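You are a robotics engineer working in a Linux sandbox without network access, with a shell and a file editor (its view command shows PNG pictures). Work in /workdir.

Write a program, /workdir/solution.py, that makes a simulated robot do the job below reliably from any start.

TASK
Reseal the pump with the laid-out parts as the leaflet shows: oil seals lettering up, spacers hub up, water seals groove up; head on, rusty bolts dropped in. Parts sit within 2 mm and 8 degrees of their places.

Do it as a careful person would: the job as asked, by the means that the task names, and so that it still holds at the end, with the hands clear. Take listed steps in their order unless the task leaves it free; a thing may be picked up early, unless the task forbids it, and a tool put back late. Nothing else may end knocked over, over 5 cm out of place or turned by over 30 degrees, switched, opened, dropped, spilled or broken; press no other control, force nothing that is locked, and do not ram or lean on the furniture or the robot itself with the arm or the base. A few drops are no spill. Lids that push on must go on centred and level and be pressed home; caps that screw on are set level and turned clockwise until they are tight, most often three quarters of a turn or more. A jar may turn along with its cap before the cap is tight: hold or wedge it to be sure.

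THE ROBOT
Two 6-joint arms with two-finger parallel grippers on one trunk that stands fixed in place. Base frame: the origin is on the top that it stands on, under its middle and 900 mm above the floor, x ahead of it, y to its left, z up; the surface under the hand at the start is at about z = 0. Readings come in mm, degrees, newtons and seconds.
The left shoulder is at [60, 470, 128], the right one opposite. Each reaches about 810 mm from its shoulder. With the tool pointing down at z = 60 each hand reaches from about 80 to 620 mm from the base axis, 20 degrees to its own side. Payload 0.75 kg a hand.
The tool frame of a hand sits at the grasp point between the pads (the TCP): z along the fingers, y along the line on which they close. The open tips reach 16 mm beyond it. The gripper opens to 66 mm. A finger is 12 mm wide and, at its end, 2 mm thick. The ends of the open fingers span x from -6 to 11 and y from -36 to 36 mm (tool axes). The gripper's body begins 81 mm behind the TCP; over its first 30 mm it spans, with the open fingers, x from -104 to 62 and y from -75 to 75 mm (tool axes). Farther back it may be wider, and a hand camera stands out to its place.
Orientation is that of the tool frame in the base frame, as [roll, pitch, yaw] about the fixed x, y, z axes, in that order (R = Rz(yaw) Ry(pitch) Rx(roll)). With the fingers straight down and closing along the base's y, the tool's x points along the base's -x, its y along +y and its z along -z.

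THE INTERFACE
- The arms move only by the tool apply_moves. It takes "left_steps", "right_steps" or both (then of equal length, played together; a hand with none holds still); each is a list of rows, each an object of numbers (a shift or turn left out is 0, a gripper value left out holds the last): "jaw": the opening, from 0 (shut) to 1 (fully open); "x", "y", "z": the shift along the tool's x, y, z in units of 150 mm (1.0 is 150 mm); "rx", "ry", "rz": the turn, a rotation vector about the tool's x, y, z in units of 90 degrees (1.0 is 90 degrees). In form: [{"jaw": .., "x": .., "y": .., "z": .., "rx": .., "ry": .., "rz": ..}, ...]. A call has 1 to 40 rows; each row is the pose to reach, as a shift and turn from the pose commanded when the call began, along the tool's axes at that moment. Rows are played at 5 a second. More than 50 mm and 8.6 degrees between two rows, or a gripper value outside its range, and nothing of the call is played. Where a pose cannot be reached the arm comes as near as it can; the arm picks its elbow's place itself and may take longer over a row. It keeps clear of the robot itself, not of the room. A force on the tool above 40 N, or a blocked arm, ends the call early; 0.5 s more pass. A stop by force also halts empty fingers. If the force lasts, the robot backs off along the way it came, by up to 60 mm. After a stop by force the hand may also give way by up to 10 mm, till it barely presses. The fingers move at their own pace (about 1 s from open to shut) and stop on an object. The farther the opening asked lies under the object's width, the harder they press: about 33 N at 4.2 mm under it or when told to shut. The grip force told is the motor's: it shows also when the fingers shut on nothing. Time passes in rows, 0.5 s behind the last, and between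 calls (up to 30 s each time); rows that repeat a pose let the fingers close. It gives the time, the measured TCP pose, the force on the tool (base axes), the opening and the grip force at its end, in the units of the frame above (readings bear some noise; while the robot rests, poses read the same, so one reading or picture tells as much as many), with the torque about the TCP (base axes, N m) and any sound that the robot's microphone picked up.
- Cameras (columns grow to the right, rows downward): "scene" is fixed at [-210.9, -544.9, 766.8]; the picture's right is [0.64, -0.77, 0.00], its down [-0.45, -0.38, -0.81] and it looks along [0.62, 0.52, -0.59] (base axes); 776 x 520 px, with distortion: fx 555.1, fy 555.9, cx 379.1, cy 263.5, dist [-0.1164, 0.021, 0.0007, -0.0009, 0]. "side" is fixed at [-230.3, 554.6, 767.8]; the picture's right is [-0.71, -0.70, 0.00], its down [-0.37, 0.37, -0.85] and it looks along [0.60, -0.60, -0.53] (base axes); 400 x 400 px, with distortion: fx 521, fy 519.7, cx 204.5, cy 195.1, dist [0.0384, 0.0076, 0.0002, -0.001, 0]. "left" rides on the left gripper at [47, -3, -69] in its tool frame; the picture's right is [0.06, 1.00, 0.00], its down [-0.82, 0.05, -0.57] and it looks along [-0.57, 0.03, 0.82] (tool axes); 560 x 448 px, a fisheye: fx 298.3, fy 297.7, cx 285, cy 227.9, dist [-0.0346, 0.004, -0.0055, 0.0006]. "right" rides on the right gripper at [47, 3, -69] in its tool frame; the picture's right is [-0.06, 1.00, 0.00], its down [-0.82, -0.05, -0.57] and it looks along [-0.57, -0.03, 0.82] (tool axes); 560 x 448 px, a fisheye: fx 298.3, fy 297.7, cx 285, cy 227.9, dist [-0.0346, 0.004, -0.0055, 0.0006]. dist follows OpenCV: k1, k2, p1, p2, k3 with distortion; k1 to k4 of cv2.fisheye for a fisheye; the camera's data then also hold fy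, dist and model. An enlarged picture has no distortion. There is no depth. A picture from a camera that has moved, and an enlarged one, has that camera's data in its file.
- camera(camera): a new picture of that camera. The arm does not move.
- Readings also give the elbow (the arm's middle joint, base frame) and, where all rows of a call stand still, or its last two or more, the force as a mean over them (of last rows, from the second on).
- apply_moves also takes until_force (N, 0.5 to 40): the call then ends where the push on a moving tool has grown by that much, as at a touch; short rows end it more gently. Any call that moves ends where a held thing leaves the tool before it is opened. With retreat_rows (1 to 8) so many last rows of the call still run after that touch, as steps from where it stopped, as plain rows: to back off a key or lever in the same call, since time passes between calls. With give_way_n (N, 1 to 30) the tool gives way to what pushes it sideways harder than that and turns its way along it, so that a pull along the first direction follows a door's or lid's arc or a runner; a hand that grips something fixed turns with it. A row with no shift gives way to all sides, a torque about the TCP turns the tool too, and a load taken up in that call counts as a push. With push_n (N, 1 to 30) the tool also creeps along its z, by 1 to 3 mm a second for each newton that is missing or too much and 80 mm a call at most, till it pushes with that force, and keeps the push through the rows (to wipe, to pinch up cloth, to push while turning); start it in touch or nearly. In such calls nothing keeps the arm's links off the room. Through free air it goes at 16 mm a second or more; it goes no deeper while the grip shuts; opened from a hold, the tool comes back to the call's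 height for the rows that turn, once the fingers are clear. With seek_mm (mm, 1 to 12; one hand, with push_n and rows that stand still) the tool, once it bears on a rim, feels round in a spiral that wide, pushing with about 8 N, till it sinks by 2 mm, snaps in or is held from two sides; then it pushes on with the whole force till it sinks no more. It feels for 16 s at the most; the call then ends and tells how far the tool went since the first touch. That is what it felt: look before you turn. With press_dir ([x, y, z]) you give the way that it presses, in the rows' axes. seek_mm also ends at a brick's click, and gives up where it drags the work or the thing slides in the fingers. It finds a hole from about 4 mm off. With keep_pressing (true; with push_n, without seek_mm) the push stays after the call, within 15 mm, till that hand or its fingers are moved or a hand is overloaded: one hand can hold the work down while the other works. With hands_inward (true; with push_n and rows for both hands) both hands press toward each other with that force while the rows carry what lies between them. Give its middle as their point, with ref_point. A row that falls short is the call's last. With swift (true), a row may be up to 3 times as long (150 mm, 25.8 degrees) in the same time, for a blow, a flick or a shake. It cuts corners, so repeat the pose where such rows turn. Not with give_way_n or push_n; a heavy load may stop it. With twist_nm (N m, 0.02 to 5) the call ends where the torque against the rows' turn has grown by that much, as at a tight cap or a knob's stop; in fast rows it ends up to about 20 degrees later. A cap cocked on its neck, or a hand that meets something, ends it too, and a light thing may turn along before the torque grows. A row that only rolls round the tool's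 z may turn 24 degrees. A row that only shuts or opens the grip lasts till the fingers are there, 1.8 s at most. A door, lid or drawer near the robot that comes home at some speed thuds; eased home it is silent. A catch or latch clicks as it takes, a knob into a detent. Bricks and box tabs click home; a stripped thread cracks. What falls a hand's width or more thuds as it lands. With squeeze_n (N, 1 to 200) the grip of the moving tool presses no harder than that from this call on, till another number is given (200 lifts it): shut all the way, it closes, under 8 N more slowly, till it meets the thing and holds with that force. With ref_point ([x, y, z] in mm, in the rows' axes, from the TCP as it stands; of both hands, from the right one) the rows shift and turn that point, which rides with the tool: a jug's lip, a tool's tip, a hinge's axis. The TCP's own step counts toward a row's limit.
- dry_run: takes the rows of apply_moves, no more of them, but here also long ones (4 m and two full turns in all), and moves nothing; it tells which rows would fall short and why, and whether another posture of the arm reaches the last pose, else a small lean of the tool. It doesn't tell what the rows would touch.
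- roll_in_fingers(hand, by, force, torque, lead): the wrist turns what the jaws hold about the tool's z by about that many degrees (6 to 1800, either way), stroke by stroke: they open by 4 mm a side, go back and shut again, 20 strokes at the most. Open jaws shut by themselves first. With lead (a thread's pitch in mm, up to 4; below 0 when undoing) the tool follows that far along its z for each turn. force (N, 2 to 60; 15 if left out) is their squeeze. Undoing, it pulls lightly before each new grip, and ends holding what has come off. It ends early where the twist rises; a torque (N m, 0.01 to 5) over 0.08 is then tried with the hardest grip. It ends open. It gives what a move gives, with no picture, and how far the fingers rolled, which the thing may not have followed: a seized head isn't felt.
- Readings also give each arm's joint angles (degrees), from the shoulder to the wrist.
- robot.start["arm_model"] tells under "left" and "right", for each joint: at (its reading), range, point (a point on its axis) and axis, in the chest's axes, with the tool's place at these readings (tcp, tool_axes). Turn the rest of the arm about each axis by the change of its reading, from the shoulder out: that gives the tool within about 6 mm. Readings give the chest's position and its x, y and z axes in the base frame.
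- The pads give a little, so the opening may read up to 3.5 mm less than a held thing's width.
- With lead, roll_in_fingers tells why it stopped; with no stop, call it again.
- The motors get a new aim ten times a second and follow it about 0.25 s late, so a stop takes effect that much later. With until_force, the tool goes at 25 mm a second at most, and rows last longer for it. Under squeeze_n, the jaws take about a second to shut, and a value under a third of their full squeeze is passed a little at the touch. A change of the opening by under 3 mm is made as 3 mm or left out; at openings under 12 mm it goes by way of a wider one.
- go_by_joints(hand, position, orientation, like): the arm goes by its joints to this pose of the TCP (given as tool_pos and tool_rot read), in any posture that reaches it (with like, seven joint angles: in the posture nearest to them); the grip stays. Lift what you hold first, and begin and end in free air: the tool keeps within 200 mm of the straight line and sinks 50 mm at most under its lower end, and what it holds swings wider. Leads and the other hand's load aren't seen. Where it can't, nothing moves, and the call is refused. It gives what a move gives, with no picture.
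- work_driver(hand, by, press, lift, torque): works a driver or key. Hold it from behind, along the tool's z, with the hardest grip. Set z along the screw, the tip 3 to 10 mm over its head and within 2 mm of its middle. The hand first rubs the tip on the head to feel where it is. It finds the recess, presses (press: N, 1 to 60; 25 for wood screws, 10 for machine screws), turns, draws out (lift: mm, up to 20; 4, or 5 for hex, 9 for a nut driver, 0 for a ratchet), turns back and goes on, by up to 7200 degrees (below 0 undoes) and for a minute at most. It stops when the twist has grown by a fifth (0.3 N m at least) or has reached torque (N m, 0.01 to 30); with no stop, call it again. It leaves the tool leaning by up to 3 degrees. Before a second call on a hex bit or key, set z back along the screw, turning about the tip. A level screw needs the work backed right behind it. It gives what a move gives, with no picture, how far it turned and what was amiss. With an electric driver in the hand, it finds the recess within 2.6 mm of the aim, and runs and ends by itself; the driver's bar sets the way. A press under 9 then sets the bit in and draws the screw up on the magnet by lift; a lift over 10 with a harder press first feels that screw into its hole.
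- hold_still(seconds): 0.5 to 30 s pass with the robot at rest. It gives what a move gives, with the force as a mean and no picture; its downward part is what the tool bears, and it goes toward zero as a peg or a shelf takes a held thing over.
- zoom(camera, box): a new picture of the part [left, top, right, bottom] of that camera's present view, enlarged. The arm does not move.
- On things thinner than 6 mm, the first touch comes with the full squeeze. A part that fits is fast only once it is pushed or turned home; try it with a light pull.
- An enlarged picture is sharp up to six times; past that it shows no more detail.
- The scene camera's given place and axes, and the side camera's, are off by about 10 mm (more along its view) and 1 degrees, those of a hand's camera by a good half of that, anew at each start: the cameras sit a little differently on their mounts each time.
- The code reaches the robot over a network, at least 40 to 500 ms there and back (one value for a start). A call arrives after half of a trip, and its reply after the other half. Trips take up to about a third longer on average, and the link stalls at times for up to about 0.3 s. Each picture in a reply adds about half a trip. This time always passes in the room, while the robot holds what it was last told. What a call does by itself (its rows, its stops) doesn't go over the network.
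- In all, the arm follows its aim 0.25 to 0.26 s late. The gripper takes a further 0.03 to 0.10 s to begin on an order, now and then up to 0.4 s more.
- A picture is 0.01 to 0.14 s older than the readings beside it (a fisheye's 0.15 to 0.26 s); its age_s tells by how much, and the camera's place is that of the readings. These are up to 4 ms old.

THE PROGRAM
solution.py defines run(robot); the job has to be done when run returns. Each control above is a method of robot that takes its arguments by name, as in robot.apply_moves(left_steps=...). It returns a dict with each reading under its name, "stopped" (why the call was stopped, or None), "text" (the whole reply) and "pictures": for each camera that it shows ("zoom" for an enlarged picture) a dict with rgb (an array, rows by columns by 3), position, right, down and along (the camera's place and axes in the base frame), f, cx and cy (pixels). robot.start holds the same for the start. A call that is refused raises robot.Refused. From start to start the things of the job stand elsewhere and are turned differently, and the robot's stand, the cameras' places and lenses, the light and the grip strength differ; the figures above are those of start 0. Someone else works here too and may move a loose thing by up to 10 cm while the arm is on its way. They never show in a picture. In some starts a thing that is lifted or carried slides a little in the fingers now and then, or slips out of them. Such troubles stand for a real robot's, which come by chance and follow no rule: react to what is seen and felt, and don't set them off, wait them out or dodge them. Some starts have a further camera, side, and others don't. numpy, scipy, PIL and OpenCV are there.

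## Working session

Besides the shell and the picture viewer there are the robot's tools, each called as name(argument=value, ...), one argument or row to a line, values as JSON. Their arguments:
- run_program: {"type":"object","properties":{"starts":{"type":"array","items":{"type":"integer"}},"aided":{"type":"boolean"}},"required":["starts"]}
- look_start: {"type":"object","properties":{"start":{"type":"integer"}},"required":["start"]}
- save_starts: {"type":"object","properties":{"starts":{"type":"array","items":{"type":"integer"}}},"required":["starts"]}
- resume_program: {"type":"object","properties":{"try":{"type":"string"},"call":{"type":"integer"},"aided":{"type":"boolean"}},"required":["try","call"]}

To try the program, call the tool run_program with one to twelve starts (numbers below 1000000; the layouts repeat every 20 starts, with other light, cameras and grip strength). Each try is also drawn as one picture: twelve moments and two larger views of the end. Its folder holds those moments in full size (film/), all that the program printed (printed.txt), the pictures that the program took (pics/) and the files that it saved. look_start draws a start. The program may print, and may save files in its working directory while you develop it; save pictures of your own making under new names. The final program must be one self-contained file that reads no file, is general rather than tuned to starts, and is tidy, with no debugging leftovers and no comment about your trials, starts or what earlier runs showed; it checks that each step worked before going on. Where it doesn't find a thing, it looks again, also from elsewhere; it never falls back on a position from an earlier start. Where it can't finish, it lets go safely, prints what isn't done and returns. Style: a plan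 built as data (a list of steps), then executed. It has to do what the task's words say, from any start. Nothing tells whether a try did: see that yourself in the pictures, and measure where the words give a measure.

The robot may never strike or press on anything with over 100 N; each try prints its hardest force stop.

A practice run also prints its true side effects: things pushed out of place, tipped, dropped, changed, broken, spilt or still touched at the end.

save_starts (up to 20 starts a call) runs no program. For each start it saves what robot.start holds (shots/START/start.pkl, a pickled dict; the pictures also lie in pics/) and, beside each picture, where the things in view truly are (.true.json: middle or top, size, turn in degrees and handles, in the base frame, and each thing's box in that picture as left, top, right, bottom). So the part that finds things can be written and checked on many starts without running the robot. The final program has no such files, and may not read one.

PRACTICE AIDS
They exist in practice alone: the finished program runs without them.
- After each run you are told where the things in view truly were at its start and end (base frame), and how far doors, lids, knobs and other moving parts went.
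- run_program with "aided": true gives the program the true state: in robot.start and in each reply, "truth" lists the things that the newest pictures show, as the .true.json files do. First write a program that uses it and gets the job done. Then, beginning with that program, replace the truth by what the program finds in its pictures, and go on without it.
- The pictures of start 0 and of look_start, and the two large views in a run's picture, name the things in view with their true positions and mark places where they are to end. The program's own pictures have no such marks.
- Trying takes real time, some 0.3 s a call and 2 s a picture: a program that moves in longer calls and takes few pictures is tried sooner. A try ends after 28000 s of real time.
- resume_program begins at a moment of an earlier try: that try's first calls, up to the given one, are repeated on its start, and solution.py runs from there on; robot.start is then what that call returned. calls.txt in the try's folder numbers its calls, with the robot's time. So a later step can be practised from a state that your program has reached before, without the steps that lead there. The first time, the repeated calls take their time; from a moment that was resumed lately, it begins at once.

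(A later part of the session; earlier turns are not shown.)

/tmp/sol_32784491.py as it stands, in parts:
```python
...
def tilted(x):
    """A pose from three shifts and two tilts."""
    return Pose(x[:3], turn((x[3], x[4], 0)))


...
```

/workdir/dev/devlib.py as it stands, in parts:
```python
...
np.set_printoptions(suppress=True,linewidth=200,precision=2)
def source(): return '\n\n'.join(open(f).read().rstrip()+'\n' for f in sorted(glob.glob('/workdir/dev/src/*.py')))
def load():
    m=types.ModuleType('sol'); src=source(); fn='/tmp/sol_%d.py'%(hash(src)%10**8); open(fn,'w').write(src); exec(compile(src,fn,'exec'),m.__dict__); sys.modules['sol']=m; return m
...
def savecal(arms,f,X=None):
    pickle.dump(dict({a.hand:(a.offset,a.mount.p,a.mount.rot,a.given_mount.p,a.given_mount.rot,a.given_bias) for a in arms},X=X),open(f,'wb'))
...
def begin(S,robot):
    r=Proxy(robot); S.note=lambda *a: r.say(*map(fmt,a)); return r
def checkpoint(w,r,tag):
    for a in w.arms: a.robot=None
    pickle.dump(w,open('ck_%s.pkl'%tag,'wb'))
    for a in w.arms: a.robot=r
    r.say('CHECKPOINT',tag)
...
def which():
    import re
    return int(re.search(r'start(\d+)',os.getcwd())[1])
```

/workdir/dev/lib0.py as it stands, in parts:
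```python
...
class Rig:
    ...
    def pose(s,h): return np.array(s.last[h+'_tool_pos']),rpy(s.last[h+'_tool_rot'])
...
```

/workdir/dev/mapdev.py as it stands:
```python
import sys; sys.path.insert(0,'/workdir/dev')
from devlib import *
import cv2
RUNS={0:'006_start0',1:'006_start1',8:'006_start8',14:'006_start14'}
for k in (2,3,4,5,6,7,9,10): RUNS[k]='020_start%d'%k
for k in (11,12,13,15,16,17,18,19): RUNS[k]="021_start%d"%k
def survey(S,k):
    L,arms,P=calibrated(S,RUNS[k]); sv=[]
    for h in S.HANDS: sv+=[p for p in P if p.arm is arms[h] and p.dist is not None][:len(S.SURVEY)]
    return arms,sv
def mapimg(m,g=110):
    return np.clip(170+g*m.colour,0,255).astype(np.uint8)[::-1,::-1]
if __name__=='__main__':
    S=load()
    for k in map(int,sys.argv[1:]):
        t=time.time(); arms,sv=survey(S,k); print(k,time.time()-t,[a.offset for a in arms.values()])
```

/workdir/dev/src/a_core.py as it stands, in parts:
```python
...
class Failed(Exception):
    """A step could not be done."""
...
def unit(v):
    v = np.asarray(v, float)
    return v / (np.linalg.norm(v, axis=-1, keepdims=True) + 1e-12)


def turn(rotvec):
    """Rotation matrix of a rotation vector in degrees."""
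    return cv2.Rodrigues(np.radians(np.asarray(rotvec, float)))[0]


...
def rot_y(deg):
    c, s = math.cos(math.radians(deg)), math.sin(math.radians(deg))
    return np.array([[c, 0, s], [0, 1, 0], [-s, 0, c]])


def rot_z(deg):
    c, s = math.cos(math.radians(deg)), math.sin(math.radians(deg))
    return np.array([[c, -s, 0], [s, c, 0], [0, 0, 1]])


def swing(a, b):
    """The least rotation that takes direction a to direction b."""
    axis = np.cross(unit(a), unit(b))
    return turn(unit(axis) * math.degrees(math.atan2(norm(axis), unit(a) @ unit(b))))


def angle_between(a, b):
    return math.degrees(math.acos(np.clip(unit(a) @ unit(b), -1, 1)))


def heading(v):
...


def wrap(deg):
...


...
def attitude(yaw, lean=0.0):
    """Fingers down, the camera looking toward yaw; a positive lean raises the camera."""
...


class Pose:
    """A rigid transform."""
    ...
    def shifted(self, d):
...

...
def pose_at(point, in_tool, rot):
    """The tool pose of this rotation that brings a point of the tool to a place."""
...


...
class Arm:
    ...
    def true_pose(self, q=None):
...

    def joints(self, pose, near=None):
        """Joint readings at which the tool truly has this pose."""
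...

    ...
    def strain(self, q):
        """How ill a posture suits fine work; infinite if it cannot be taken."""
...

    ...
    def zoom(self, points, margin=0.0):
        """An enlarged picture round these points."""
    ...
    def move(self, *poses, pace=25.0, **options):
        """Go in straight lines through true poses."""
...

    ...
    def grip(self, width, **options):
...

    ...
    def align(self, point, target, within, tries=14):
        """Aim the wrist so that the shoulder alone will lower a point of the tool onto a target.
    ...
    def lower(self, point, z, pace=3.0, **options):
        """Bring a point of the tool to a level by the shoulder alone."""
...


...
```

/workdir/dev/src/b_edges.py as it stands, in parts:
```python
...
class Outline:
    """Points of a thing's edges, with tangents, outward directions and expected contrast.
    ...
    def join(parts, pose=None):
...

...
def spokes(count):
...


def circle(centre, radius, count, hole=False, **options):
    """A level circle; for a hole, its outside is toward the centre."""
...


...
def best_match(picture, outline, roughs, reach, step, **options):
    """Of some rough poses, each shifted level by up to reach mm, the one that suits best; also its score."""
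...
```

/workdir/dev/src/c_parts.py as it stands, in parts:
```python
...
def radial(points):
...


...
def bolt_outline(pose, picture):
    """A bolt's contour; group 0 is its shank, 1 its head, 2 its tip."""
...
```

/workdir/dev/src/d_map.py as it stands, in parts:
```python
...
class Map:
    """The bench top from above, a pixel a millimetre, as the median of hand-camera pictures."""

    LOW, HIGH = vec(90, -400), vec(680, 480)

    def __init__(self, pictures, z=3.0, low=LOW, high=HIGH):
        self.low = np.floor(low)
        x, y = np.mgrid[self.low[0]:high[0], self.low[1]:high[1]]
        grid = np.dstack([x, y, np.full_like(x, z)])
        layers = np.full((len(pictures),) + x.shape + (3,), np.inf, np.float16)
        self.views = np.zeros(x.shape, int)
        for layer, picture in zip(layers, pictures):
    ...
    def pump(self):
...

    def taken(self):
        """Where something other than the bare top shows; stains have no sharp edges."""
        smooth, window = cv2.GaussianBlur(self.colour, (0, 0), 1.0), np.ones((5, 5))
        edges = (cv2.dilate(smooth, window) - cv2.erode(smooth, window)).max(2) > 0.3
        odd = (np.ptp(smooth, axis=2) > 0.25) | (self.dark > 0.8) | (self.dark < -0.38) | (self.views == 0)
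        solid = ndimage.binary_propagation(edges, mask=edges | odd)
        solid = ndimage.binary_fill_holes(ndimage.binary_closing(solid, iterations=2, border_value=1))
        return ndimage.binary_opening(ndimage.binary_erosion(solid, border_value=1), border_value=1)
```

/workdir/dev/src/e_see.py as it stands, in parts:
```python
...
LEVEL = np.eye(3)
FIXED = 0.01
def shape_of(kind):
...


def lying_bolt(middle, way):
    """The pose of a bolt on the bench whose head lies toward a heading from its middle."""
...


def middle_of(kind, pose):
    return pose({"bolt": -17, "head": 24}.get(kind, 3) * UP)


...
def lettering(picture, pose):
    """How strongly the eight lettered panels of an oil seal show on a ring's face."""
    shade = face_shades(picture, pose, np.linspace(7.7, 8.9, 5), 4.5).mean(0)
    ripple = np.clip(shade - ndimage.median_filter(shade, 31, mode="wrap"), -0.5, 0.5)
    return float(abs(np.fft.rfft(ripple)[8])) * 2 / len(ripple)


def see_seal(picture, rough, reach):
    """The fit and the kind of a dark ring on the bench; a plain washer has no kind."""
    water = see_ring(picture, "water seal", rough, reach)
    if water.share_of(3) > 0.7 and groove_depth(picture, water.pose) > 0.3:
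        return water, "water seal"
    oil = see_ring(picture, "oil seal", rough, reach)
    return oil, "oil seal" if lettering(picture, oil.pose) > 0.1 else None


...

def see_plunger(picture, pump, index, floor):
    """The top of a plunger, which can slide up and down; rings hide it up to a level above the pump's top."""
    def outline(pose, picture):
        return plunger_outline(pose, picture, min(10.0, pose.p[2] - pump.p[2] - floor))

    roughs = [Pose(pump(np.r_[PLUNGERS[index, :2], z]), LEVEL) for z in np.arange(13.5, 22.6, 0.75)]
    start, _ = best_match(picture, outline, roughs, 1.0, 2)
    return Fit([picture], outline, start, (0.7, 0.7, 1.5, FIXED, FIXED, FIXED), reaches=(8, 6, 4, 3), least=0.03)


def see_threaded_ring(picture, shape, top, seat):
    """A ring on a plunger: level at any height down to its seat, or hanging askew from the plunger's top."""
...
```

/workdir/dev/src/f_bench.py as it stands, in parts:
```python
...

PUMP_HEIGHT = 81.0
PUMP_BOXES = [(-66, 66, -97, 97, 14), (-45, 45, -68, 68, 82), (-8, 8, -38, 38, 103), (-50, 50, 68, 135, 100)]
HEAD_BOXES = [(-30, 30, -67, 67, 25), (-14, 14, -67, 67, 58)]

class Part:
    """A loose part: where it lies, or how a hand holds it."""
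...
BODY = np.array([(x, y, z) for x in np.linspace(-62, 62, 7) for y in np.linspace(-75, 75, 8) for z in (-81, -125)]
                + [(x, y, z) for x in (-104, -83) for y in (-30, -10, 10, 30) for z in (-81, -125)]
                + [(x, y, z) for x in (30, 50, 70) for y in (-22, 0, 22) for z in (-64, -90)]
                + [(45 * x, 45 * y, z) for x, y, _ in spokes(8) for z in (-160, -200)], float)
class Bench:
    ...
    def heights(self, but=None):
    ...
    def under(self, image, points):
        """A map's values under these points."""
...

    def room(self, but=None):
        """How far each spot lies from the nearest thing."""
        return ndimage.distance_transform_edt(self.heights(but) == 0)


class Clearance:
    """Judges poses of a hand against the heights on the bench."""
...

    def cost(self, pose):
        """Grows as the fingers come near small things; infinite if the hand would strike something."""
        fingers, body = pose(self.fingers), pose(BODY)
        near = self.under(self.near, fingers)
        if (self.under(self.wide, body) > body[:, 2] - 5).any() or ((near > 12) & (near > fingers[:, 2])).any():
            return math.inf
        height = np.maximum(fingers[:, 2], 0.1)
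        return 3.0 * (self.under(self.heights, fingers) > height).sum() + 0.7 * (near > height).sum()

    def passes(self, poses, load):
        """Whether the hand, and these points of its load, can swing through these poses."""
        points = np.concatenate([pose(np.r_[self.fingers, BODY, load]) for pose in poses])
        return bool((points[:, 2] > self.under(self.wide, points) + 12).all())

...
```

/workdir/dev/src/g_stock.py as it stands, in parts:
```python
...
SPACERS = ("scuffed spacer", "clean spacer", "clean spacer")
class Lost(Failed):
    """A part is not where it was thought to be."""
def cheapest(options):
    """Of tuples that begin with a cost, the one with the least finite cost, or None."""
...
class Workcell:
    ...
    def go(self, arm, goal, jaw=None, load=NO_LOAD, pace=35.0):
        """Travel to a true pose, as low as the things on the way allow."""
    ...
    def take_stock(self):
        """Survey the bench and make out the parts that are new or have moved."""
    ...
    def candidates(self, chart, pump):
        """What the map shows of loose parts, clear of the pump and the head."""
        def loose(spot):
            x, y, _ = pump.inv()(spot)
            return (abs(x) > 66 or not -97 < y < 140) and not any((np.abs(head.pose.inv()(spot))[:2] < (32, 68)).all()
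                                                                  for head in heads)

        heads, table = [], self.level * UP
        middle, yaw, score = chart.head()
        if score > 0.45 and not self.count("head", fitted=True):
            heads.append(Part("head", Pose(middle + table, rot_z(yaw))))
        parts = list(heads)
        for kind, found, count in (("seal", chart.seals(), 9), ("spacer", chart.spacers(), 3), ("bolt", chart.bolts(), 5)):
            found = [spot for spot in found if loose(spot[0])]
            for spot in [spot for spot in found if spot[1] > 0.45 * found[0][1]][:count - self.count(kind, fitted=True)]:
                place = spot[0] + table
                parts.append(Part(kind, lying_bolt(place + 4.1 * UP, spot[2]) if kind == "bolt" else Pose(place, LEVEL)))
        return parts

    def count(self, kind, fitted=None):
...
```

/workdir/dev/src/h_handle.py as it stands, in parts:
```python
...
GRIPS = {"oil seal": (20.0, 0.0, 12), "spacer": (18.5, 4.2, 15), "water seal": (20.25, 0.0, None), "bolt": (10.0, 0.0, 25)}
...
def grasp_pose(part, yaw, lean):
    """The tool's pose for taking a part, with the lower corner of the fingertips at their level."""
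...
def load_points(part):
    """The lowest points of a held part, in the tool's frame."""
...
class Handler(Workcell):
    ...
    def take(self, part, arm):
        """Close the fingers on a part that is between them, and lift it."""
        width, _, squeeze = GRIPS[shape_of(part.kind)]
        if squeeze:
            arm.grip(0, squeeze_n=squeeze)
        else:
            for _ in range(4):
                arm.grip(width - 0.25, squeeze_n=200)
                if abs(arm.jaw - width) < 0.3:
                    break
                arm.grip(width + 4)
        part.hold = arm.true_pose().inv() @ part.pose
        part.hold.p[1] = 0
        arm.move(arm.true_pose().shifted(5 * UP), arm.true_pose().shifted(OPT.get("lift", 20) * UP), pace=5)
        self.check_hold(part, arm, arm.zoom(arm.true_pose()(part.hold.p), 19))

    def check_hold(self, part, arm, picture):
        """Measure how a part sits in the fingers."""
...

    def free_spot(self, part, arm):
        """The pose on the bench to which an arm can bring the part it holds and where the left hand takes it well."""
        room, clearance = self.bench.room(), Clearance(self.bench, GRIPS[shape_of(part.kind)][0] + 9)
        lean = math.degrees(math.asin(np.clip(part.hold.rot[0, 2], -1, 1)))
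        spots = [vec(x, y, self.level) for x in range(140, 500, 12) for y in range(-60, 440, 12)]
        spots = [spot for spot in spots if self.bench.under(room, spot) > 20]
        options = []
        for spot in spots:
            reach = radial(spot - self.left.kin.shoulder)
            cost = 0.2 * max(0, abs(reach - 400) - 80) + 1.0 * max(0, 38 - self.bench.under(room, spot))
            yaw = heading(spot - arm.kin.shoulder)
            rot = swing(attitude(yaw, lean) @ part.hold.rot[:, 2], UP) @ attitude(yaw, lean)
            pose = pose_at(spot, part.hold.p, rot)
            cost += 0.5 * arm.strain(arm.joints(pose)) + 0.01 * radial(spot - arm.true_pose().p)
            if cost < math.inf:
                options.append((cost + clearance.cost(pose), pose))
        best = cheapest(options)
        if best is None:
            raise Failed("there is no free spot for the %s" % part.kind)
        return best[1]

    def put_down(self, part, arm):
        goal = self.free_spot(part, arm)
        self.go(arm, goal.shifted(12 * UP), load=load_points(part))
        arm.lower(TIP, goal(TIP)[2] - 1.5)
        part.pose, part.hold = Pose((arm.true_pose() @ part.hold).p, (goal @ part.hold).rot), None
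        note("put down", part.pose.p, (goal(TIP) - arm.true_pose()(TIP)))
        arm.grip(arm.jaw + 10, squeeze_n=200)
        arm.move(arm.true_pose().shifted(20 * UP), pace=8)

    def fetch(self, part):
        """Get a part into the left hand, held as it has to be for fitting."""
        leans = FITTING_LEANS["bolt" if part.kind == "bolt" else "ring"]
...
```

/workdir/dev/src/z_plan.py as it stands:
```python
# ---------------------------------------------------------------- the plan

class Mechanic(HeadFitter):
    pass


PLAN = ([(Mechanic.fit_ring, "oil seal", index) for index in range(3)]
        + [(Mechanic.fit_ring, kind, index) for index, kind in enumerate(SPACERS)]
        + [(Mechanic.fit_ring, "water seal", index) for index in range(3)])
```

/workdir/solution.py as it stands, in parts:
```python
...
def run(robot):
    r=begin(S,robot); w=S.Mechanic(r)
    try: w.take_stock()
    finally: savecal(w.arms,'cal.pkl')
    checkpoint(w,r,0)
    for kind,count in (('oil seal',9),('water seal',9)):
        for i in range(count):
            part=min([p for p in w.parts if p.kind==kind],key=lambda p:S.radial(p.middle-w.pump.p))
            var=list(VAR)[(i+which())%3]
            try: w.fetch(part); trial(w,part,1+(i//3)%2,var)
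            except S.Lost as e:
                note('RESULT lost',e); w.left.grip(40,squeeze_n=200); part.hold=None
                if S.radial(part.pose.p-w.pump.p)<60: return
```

View /tmp/m.png

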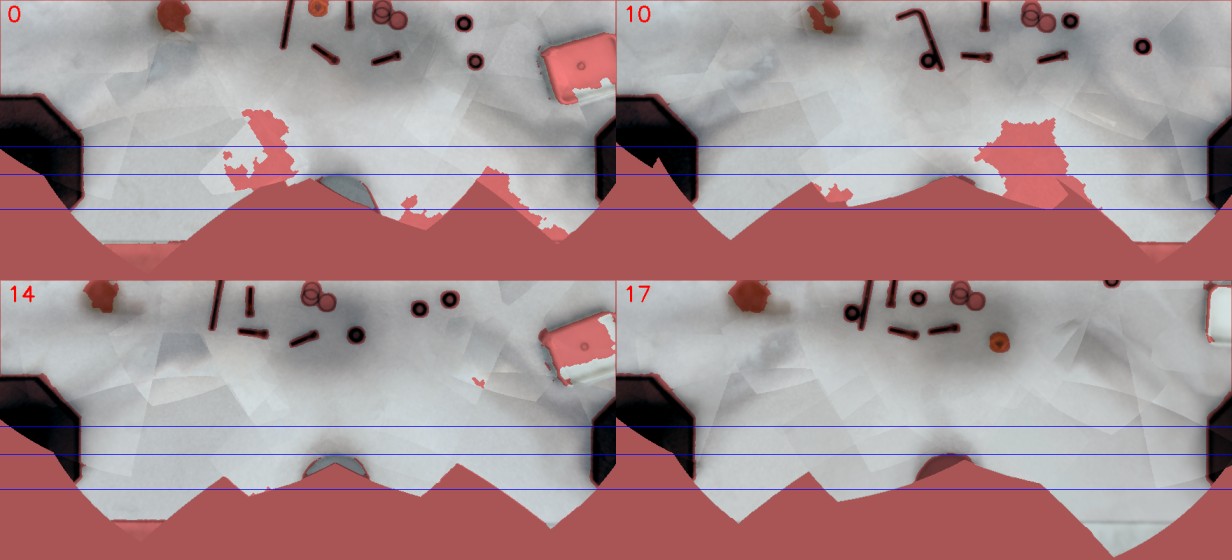

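```bash
cd /workdir; python - <<'E'
def sub(f,a,b):
    f='/workdir/dev/src/'+f; s=open(f).read(); assert a in s,a; open(f,'w').write(s.replace(a,b))
sub('d_map.py','LOW, HIGH = vec(90, -400), vec(680, 480)','LOW, HIGH = vec(70, -400), vec(680, 480)')
sub('d_map.py','''        edges = (cv2.dilate(smooth, window) - cv2.erode(smooth, window)).max(2) > 0.3
        odd = (np.ptp(smooth, axis=2) > 0.25) | (self.dark > 0.8) | (self.dark < -0.38) | (self.views == 0)
        solid = ndimage.binary_propagation(edges, mask=edges | odd)
''','''        edges = (cv2.dilate(smooth, window) - cv2.erode(smooth, window)).max(2) > 0.3
        edges &= ndimage.minimum_filter(self.views, 9) > 0
        odd = (np.ptp(smooth, axis=2) > 0.25) | (self.dark > 0.8) | (self.dark < -0.38)
        solid = ndimage.binary_propagation(edges, mask=edges | odd) | (self.views == 0)
''')
sub('f_bench.py','''        """How far each spot lies from the nearest thing."""
        return ndimage.distance_transform_edt(self.heights(but) == 0)''','''        """How far each spot lies from the nearest thing and from the map's edge."""
        return ndimage.distance_transform_edt(np.pad(self.heights(but)[1:-1, 1:-1] == 0, 1))''')
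sub('f_bench.py','''        if (self.under(self.wide, body) > body[:, 2] - 5).any() or ((near > 12) & (near > fingers[:, 2])).any():''','''        if not self.clear(body, 5) or ((near > 12) & (near > fingers[:, 2])).any():''')
sub('f_bench.py','''        points = np.concatenate([pose(np.r_[self.fingers, BODY, load]) for pose in poses])
        return bool((points[:, 2] > self.under(self.wide, points) + 12).all())''','''        return self.clear(np.concatenate([pose(np.r_[self.fingers, BODY, load]) for pose in poses]), 12)''')
sub('f_bench.py','''    def cost(self, pose):''','''    def clear(self, points, gap):
        return bool((points[:, 2] > self.under(self.wide, points) + gap).all() and radial(points).min() > TRUNK_ROOM)

    def cost(self, pose):''')
sub('f_bench.py','PUMP_HEIGHT = 81.0\n','TRUNK_ROOM = 50.0  # round the robot\'s own trunk\nPUMP_HEIGHT = 81.0\n')
E
rm /tmp/cell*.pkl; python dev/t_hop.py
```

```text
0  | q2 50 q3 57 tilt 45 rise 26 waist -36 twist 140 -> (156,61) r 419 carry 10.8 0.2s
1  | q2 55 q3 44 tilt 39 rise 26 waist -36 twist 80 -> (175,11) r 473 carry 11.1 0.1s
2  | q2 49 q3 57 tilt 42 rise 26 waist -33 twist 150 -> (178,65) r 421 carry 10.8 0.4s
3  | q2 45 q3 64 tilt 42 rise 52 waist -24 twist 90 -> (148,78) r 401 carry 10.3 0.6s
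4  | q2 41 q3 68 tilt 36 rise 26 waist -27 twist 110 -> (146,72) r 406 carry 9.9 0.7s
5  | q2 54 q3 48 tilt 44 rise 26 waist -33 twist 120 -> (175,34) r 451 carry 11.3 0.2s
6  | q2 45 q3 65 tilt 43 rise 52 waist -30 twist -130 -> (143,67) r 411 carry 11.0 0.4s
7  | q2 47 q3 59 tilt 42 rise 26 waist -42 twist -110 -> (153,68) r 412 carry 10.6 0.3s
8  | q2 35 q3 80 tilt 36 rise 26 waist -33 twist 110 -> (156,105) r 377 carry 9.2 0.8s
9  | q2 46 q3 62 tilt 42 rise 38 waist -36 twist 120 -> (143,70) r 408 carry 10.6 0.4s
10  | q2 59 q3 39 tilt 45 rise 26 waist -3 twist 60 -> (493,44) r 607 | q2 49 q3 55 tilt 37 rise 38 waist -42 twist -90 -> (136,41) r 435 carry 11.4 0.5s
11  | q2 53 q3 51 tilt 45 rise 52 waist -33 twist -100 -> (152,26) r 452 carry 11.3 0.2s
12  | q2 33 q3 80 tilt 24 rise 52 waist -45 twist -130 -> (137,69) r 407 carry 9.9 0.7s
13  | q2 47 q3 61 tilt 45 rise 52 waist -42 twist -80 -> (141,45) r 432 carry 10.7 0.3s
14  | q2 31 q3 84 tilt 30 rise 26 waist -42 twist 120 -> (159,105) r 377 carry 9.0 0.7s
15  | q2 45 q3 64 tilt 42 rise 38 waist -33 twist 130 -> (140,75) r 402 carry 10.8 0.4s
16  | q2 52 q3 51 tilt 45 rise 26 waist -36 twist 140 -> (168,50) r 433 carry 10.7 0.2s
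17  | q2 38 q3 77 tilt 42 rise 52 waist -39 twist -140 -> (147,112) r 368 carry 9.9 0.6s
18  | q2 36 q3 78 tilt 36 rise 26 waist -42 twist 120 -> (155,98) r 383 carry 9.4 0.8s
19  | q2 41 q3 68 tilt 36 rise 38 waist -39 twist 120 -> (154,68) r 412 carry 11.0 0.6s
```

```bash
cd /workdir; cat > dev/sub.py <<'E'
def sub(f,a,b):
    f='/workdir/dev/src/'+f; s=open(f).read(); assert s.count(a)==1,(s.count(a),a); open(f,'w').write(s.replace(a,b))
def redef(f,name,text):
    """replace a def (function or method) by new text"""
    import re
    f='/workdir/dev/src/'+f; L=open(f).read().split('\n')
    i=[k for k,l in enumerate(L) if re.match(r'\s*def %s\('%name,l)]; assert len(i)==1,(name,i); i=i[0]
    ind=len(L[i])-len(L[i].lstrip()); j=i+1
    while j<len(L) and (not L[j].strip() or len(L[j])-len(L[j].lstrip())>ind): j+=1
    while not L[j-1].strip(): j-=1
    open(f,'w').write('\n'.join(L[:i]+(text.strip('\n').split('\n') if text.strip() else [])+L[j+(not text.strip()):]))
E
python - <<'E'
import sys; sys.path.insert(0,'/workdir/dev')
from sub import *
sub('f_bench.py','HEAD_BOXES = [(-30, 30, -67, 67, 25), (-14, 14, -67, 67, 58)]','HEAD_BOXES = [(-30, 30, -67, 67, 25), (-10, 10, -67, 67, 48), (-11, 11, -42, 42, 58)]')
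sub('e_see.py','''def middle_of(''','''def resting(kind, spot, way):
    """The pose of a ring or bolt that lies at a spot of the bench top."""
    return lying_bolt(spot + 4.1 * UP, way) if kind == "bolt" else Pose(spot, rot_z(way))


def middle_of(''')
sub('g_stock.py','''                place = spot[0] + table
                parts.append(Part(kind, lying_bolt(place + 4.1 * UP, spot[2]) if kind == "bolt" else Pose(place, LEVEL)))''','''                parts.append(Part(kind, resting(kind, spot[0] + table, spot[2] if kind == "bolt" else 0)))''')
sub('e_see.py','''def see_plunger(''','''def see_held_bolt(picture, hold):
    """A bolt whose head is between the fingers: it can swivel about the line on which they close."""
    def outline(pose, picture):
        whole = bolt_outline(pose, picture)
        whole.contrast = whole.contrast * (whole.group != 1)
        return whole

    tool = picture.tool
    roughs = [tool @ Pose(hold.p, rot_y(d) @ hold.rot) for d in range(-12, 13, 2)]
    start, _ = best_match(picture, outline, roughs, 1.0, 3)
    return Fit([picture], outline, start, (1.0, 0.6, 1.0, 2, 4, 2), tool.rot, (14, 10, 8, 5, 3))


def see_boss(picture, rough):
    """The top of one of the head's bosses, with its hole."""
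    def outline(pose, picture):
        return Outline.join([circle(0 * UP, 3.3, 36, contrast=1), circle(0 * UP, 5.8, 36, group=1)], pose)

    start, _ = best_match(picture, outline, [rough], 2.5, 2, yellow=1)
    return Fit([picture], outline, start, (1, 1, 0.3, FIXED, FIXED, FIXED), reaches=(8, 6, 4, 3), yellow=1, least=0.04)


def see_standing_bolt(picture, boss):
    """A bolt in a boss, at any height."""
    def outline(pose, picture):
        whole = bolt_outline(pose, picture)
        whole.visible = whole.visible & (whole.points[:, 2] > boss[2] - 1)
        return whole

    start, _ = best_match(picture, outline, [Pose(boss + z * UP, LEVEL) for z in np.arange(2, 34, 0.7)], 0.8, 2)
    return Fit([picture], outline, start, (0.6, 0.6, 2, 1, 1, FIXED), reaches=(8, 6, 4, 3))


def see_plunger(''')
redef('h_handle.py','free_spot','''
    def free_spot(self, part, arm):
        """The pose on the bench to which an arm can bring the part it holds and where the left hand takes it well."""
        room, clearance = self.bench.room(), Clearance(self.bench, GRIPS[shape_of(part.kind)][0] + 9)
        bolt, options = part.kind == "bolt", []
        for x, y, way in product(range(130, 500, 12), range(-60, 440, 12), range(0, 360, 30)):
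            laid = Part(part.kind, resting(part.kind, vec(x, y, self.level), way))
            gap = self.bench.under(room, laid.pose(np.outer((0, -17, -34) if bolt else (0,), UP))).min()
            if gap > 20:
                pose = laid.pose @ part.hold.inv()
                again = grasp_pose(laid, way + 180, -40) if bolt else grasp_pose(laid, heading(laid.pose.p - self.left.kin.shoulder), 0)
                cost = (0.5 * arm.strain(arm.joints(pose)) + 0.5 * self.left.strain(self.left.joints(again))
                        + max(0, 38 - gap) + 0.01 * radial(laid.pose.p - arm.true_pose().p))
                options.append((cost, laid.pose, pose, again))
        options = sorted(options, key=lambda option: option[0])[:200]
        best = cheapest((cost + clearance.cost(pose) + clearance.cost(again), laid) for cost, laid, pose, again in options)
        if best is None:
            raise Failed("there is no free spot for the %s" % part.kind)
        return best[1]
''')
redef('h_handle.py','put_down','''
    def put_down(self, part, arm):
        laid = self.free_spot(part, arm)
        goal = laid @ part.hold.inv()
        self.go(arm, goal.shifted(12 * UP), load=load_points(part))
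        arm.lower(TIP, goal(TIP)[2] - 1.5)
        part.pose, part.hold = Pose(np.r_[arm.true_pose()(part.hold.p)[:2], laid.p[2]], laid.rot), None
        note("put down", part.pose.p, (goal(TIP) - arm.true_pose()(TIP)))
        arm.grip(arm.jaw + 10, squeeze_n=200)
        arm.move(arm.true_pose().shifted(20 * UP), pace=8)
''')
sub('h_handle.py','''arm.zoom(arm.true_pose()(part.hold.p), 19))''','''arm.zoom(arm.true_pose()(load_points(part)), 9))''')
E
cat > dev/src/k_bolts.py <<'E'
# ---------------------------------------------------------------- dropping the bolts in

class BoltFitter(HeadFitter):
    """Drops bolts into the head's bosses."""

    def upright_way(self, part, boss):
        """The turn about its axis at which the left hand best holds a bolt upright over a boss."""
        arm, clearance, options = self.left, Clearance(self.bench, 18), []
        for way in range(0, 360, 10):
            poses = [Pose(boss + (BOLT_LENGTH + z) * UP, rot_z(way)) @ part.hold.inv() for z in (10, -14)]
            cost = sum(arm.strain(arm.joints(pose)) for pose in poses) / 2
            if cost < math.inf:
                options.append((cost + clearance.cost(poses[1]), way))
        best = cheapest(options)
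        if best is None:
            raise Failed("the hand cannot hold a bolt over its hole")
        return best[1]

    def insert(self, part, boss):
        arm, way = self.left, self.upright_way(part, boss)

        def tip_at(point):
            return Pose(point + BOLT_LENGTH * UP, rot_z(way)) @ part.hold.inv()

        aside = unit(-tip_at(boss).rot[:, 2] * [1, 1, 0])
        self.go(arm, tip_at(boss + 30 * aside + 14 * UP), load=load_points(part))
        picture = arm.zoom(np.r_[[boss], arm.true_pose()(load_points(part))], 9)
        self.check_hold(part, arm, picture)
        fit = see_boss(picture, Pose(boss, LEVEL))
        note("boss", fit.pose.p - boss, fit.share, "aside", heading(aside), arm.q)
        if fit.share > 0.4:
            boss = fit.pose.p
        tip = part.hold(-BOLT_LENGTH * UP)
        arm.move(tip_at(boss + 12 * UP), tip_at(boss + 5 * UP), pace=6)
        for offset in np.r_[[0 * UP, 0 * UP], 0.8 * spokes(5)]:
            arm.align(tip, boss + offset, 0.4, 8)
            arm.lower(tip, boss[2] - 5, 1.5, rest=2)
            note("tip", offset, arm.true_pose()(tip) - boss)
            arm.zoom(boss, 16)
            if arm.true_pose()(tip)[2] < boss[2] - 3:
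                break
            arm.lower(tip, boss[2] + 5)
        arm.lower(tip, boss[2] - 14, 2.5)
        note("deep", arm.true_pose()(tip) - boss)
        arm.grip(18, squeeze_n=200)
        part.hold = None
        arm.move(arm.true_pose().shifted(14 * UP + 14 * aside), pace=6)
        fit = see_standing_bolt(arm.zoom(boss + 10 * UP, 22), boss)
        note("RESULT bolt", fit.pose.p - boss, fit.share)
        part.pose = fit.pose

    def fit_bolt(self, part, index):
        head = next(part for part in self.parts if part.kind == "head")
        self.fetch(part)
        self.insert(part, head.pose(HOLES[index] + BOSS_HEIGHT * UP))
        part.fitted = True
E
cat > dev/src/i_rings.py <<'E'
# ---------------------------------------------------------------- fitting the rings

SEATS = {"oil seal": 0.0, "spacer": 4.6, "water seal": 12.7}  # above the pump's top
# The way of a ring onto a plunger's top: mm toward its low side, mm up, share of its tilt.
HOOK = [(2.5, 3.5, 1), (2.2, 0.9, 1), (-2, 0.7, 1), (-2, -0.5, 0.5), (-1.5, -1.8, 0)]


class RingFitter(Handler):
    """Threads rings on the plungers."""

    def thread(self, part, index):
        """Hook the bore of a tilted ring over the plunger, level it, and let go."""
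        arm, shape, ahead = self.left, shape_of(part.kind), -self.pump.rot[:, 1]
        low = -self.pump.rot[:, 0] if shape in OPT.get("side", ()) else ahead

        def ring_at(toward, up, tilt):
            rot = attitude(heading(ahead), math.degrees(math.asin(part.hold.rot[0, 2])))
            rot = turn(np.cross(UP, low) * tilt) @ swing(rot @ part.hold.rot[:, 2], UP) @ rot
            return pose_at(self.plungers[index] + toward * low + up * UP, part.hold.p, rot)

        self.go(arm, ring_at(0, 16, 11).shifted(16 * ahead), load=load_points(part))
        picture = arm.zoom([self.plungers[index], arm.true_pose()(part.hold.p)], 15)
        self.check_hold(part, arm, picture)
        fit = see_plunger(picture, self.pump, index, SEATS[shape])
        note("plunger", index, self.pump.inv()(fit.pose.p), fit.share)
        if fit.share > 0.3:
            self.plungers[index] = fit.pose.p
        depth = self.plungers[index, 2] - self.pump.p[2] - SEATS[shape]
        steps = OPT["path"](shape, depth)
        path = [ring_at(*step) for step in steps]
        arm.move(ring_at(steps[0][0], 13, steps[0][2]), ring_at(steps[0][0], 9, steps[0][2]), pace=6)
        arm.align(part.hold.p, path[0](part.hold.p), OPT.get("within", 0.6), 8)
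        arm.move(*path, pace=1.5)
        note("hooked", arm.true_pose()(part.hold.p) - self.plungers[index])
        arm.zoom(self.plungers[index], 17)
        arm.grip(arm.jaw + 6, squeeze_n=200)
        part.hold = None
        arm.move(arm.true_pose().shifted(10 * UP), pace=5)

    def is_seated(self, part, index):
        """Look how a ring sits on its plunger."""
        arm, top, shape = self.left, self.plungers[index], shape_of(part.kind)
        seat = np.r_[top[:2], self.pump.p[2] + SEATS[shape]]
        middle = (seat + top) / 2
        arm.move(pose_at(middle, TIP + 38 * unit(TIP - arm.mount.p), attitude(heading(-self.pump.rot[:, 1]), -5)), jaw=40, pace=12)
        fit = see_threaded_ring(arm.zoom(middle, 22), shape, top, seat[2])
        tilt = angle_between(fit.pose.rot[:, 2], UP)
        note("RESULT", shape, index, fit.pose.p - seat, "tilt", tilt, int(heading(fit.pose.rot[:, 2])), fit.share)
        if fit.share < 0.45:
            raise Lost("the %s is not on its plunger" % part.kind)
        part.pose = fit.pose
        return fit.pose.p[2] < seat[2] + 1.0 and tilt < 4 and radial(fit.pose.p - seat) < 1.0

    def take_off(self, part):
        """Take a ring that hangs askew on a plunger, the fingers closing along the line about which it is tilted."""
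        arm, axis = self.left, part.pose.rot[:, 2]
        yaw = heading(-self.pump.rot[:, 1])
        if angle_between(axis, UP) > 6:
            yaw = min(heading(axis), heading(-axis), key=lambda way: abs(wrap(way - yaw - 40)))
        rot = swing(UP, unit(axis + UP) if angle_between(axis, UP) > 15 else axis) @ attitude(yaw)
        goal = pose_at(part.pose.p + GRIPS[shape_of(part.kind)][1] * axis, TIP + 0.6 * EY, rot)
        arm.move(goal.shifted(28 * UP), goal.shifted(10 * UP), jaw=GRIPS[shape_of(part.kind)][0] + 7, pace=10)
        arm.align(TIP, goal(TIP), 0.5, 6)
        arm.lower(TIP, goal(TIP)[2])
        self.take(part, arm)

    def fit_ring(self, part, index):
        self.fetch(part)
        for _ in range(6):
            self.thread(part, index)
            if self.is_seated(part, index):
                part.fitted = True
                return
            self.take_off(part)
            if angle_between(part.hold.rot[:, 2], -UP) > 22 or abs(part.hold.rot[1, 2]) > 0.1:
                self.put_down(part, self.left)
                self.fetch(part)
        raise Failed("the %s does not go onto its plunger" % part.kind)
E
sed -i 's/class Mechanic(HeadFitter)/class Mechanic(BoltFitter)/' dev/src/z_plan.py
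cat > dev/exp8.py <<'E'
import sys; sys.path.insert(0,'/workdir/dev')
from devlib import *
S=load(); S.OPT=OPT={}
from sol import *
note=lambda *a: S.note(*a)
def hinge(shape,depth,drag=2.0):
    T=float(np.clip(5.6*depth-4,6,30)); s=T/30
    return [(2.5,3.5,T),(2.2,0.9*s,T),(-drag,0.7*s-(1-s)*1.2,T),(-drag,-0.5-(1-s),T/2),(-0.75*drag,-1.8-(1-s)*0.7,0)]
def nearest(w,kind): return min([p for p in w.parts if p.kind==kind and not p.fitted],key=lambda p:S.radial(p.middle-w.left.kin.shoulder))
def retrying(w,f,kind,*a):
    for _ in range(3):
        try: return f(nearest(w,kind),*a)
        except S.Lost as e:
            note('RESULT lost',e); w.active.load=0; w.active.grip(40,squeeze_n=200)
            for p in w.parts: p.hold=None
            w.active.move(w.active.true_pose().shifted(20*UP)); w.take_stock()
def rings(w,r):
    OPT['path']=hinge
    for i in range(3): retrying(w,w.fit_ring,'oil seal',i)
    for i in range(3): retrying(w,w.fit_ring,SPACERS[i],i)
    checkpoint(w,r,1); OPT['side']=['water seal']
    for i in (1,2,0):
        part=nearest(w,'water seal'); w.fetch(part)
        for k,drag in enumerate((1.5,0.8,1.5)):
            OPT['path']=partial(hinge,drag=drag); note('RESULT next drag',drag)
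            w.thread(part,i); ok=w.is_seated(part,i)
            if k==2 and ok: part.fitted=True; break
            w.take_off(part)
            if not ok: w.put_down(part,w.left); w.fetch(part)
        else:
            w.put_down(part,w.left); retrying(w,w.fit_ring,'water seal',i)
    checkpoint(w,r,2)
def head(w,r):
    retrying(w,w.fit_head,'head'); checkpoint(w,r,3)
    for i in range(5): retrying(w,w.fit_bolt,'bolt',i)
def run(robot):
    r=begin(S,robot); w=S.Mechanic(r)
    try: w.take_stock()
    finally: savecal(w.arms,'cal.pkl')
    checkpoint(w,r,0)
    if which() in (3,4,8,14): rings(w,r)
    head(w,r)
E
cp dev/exp8.py solution.py; python -c "
import sys; sys.path.insert(0,'/workdir'); import solution"
```

```text
(no output)
```

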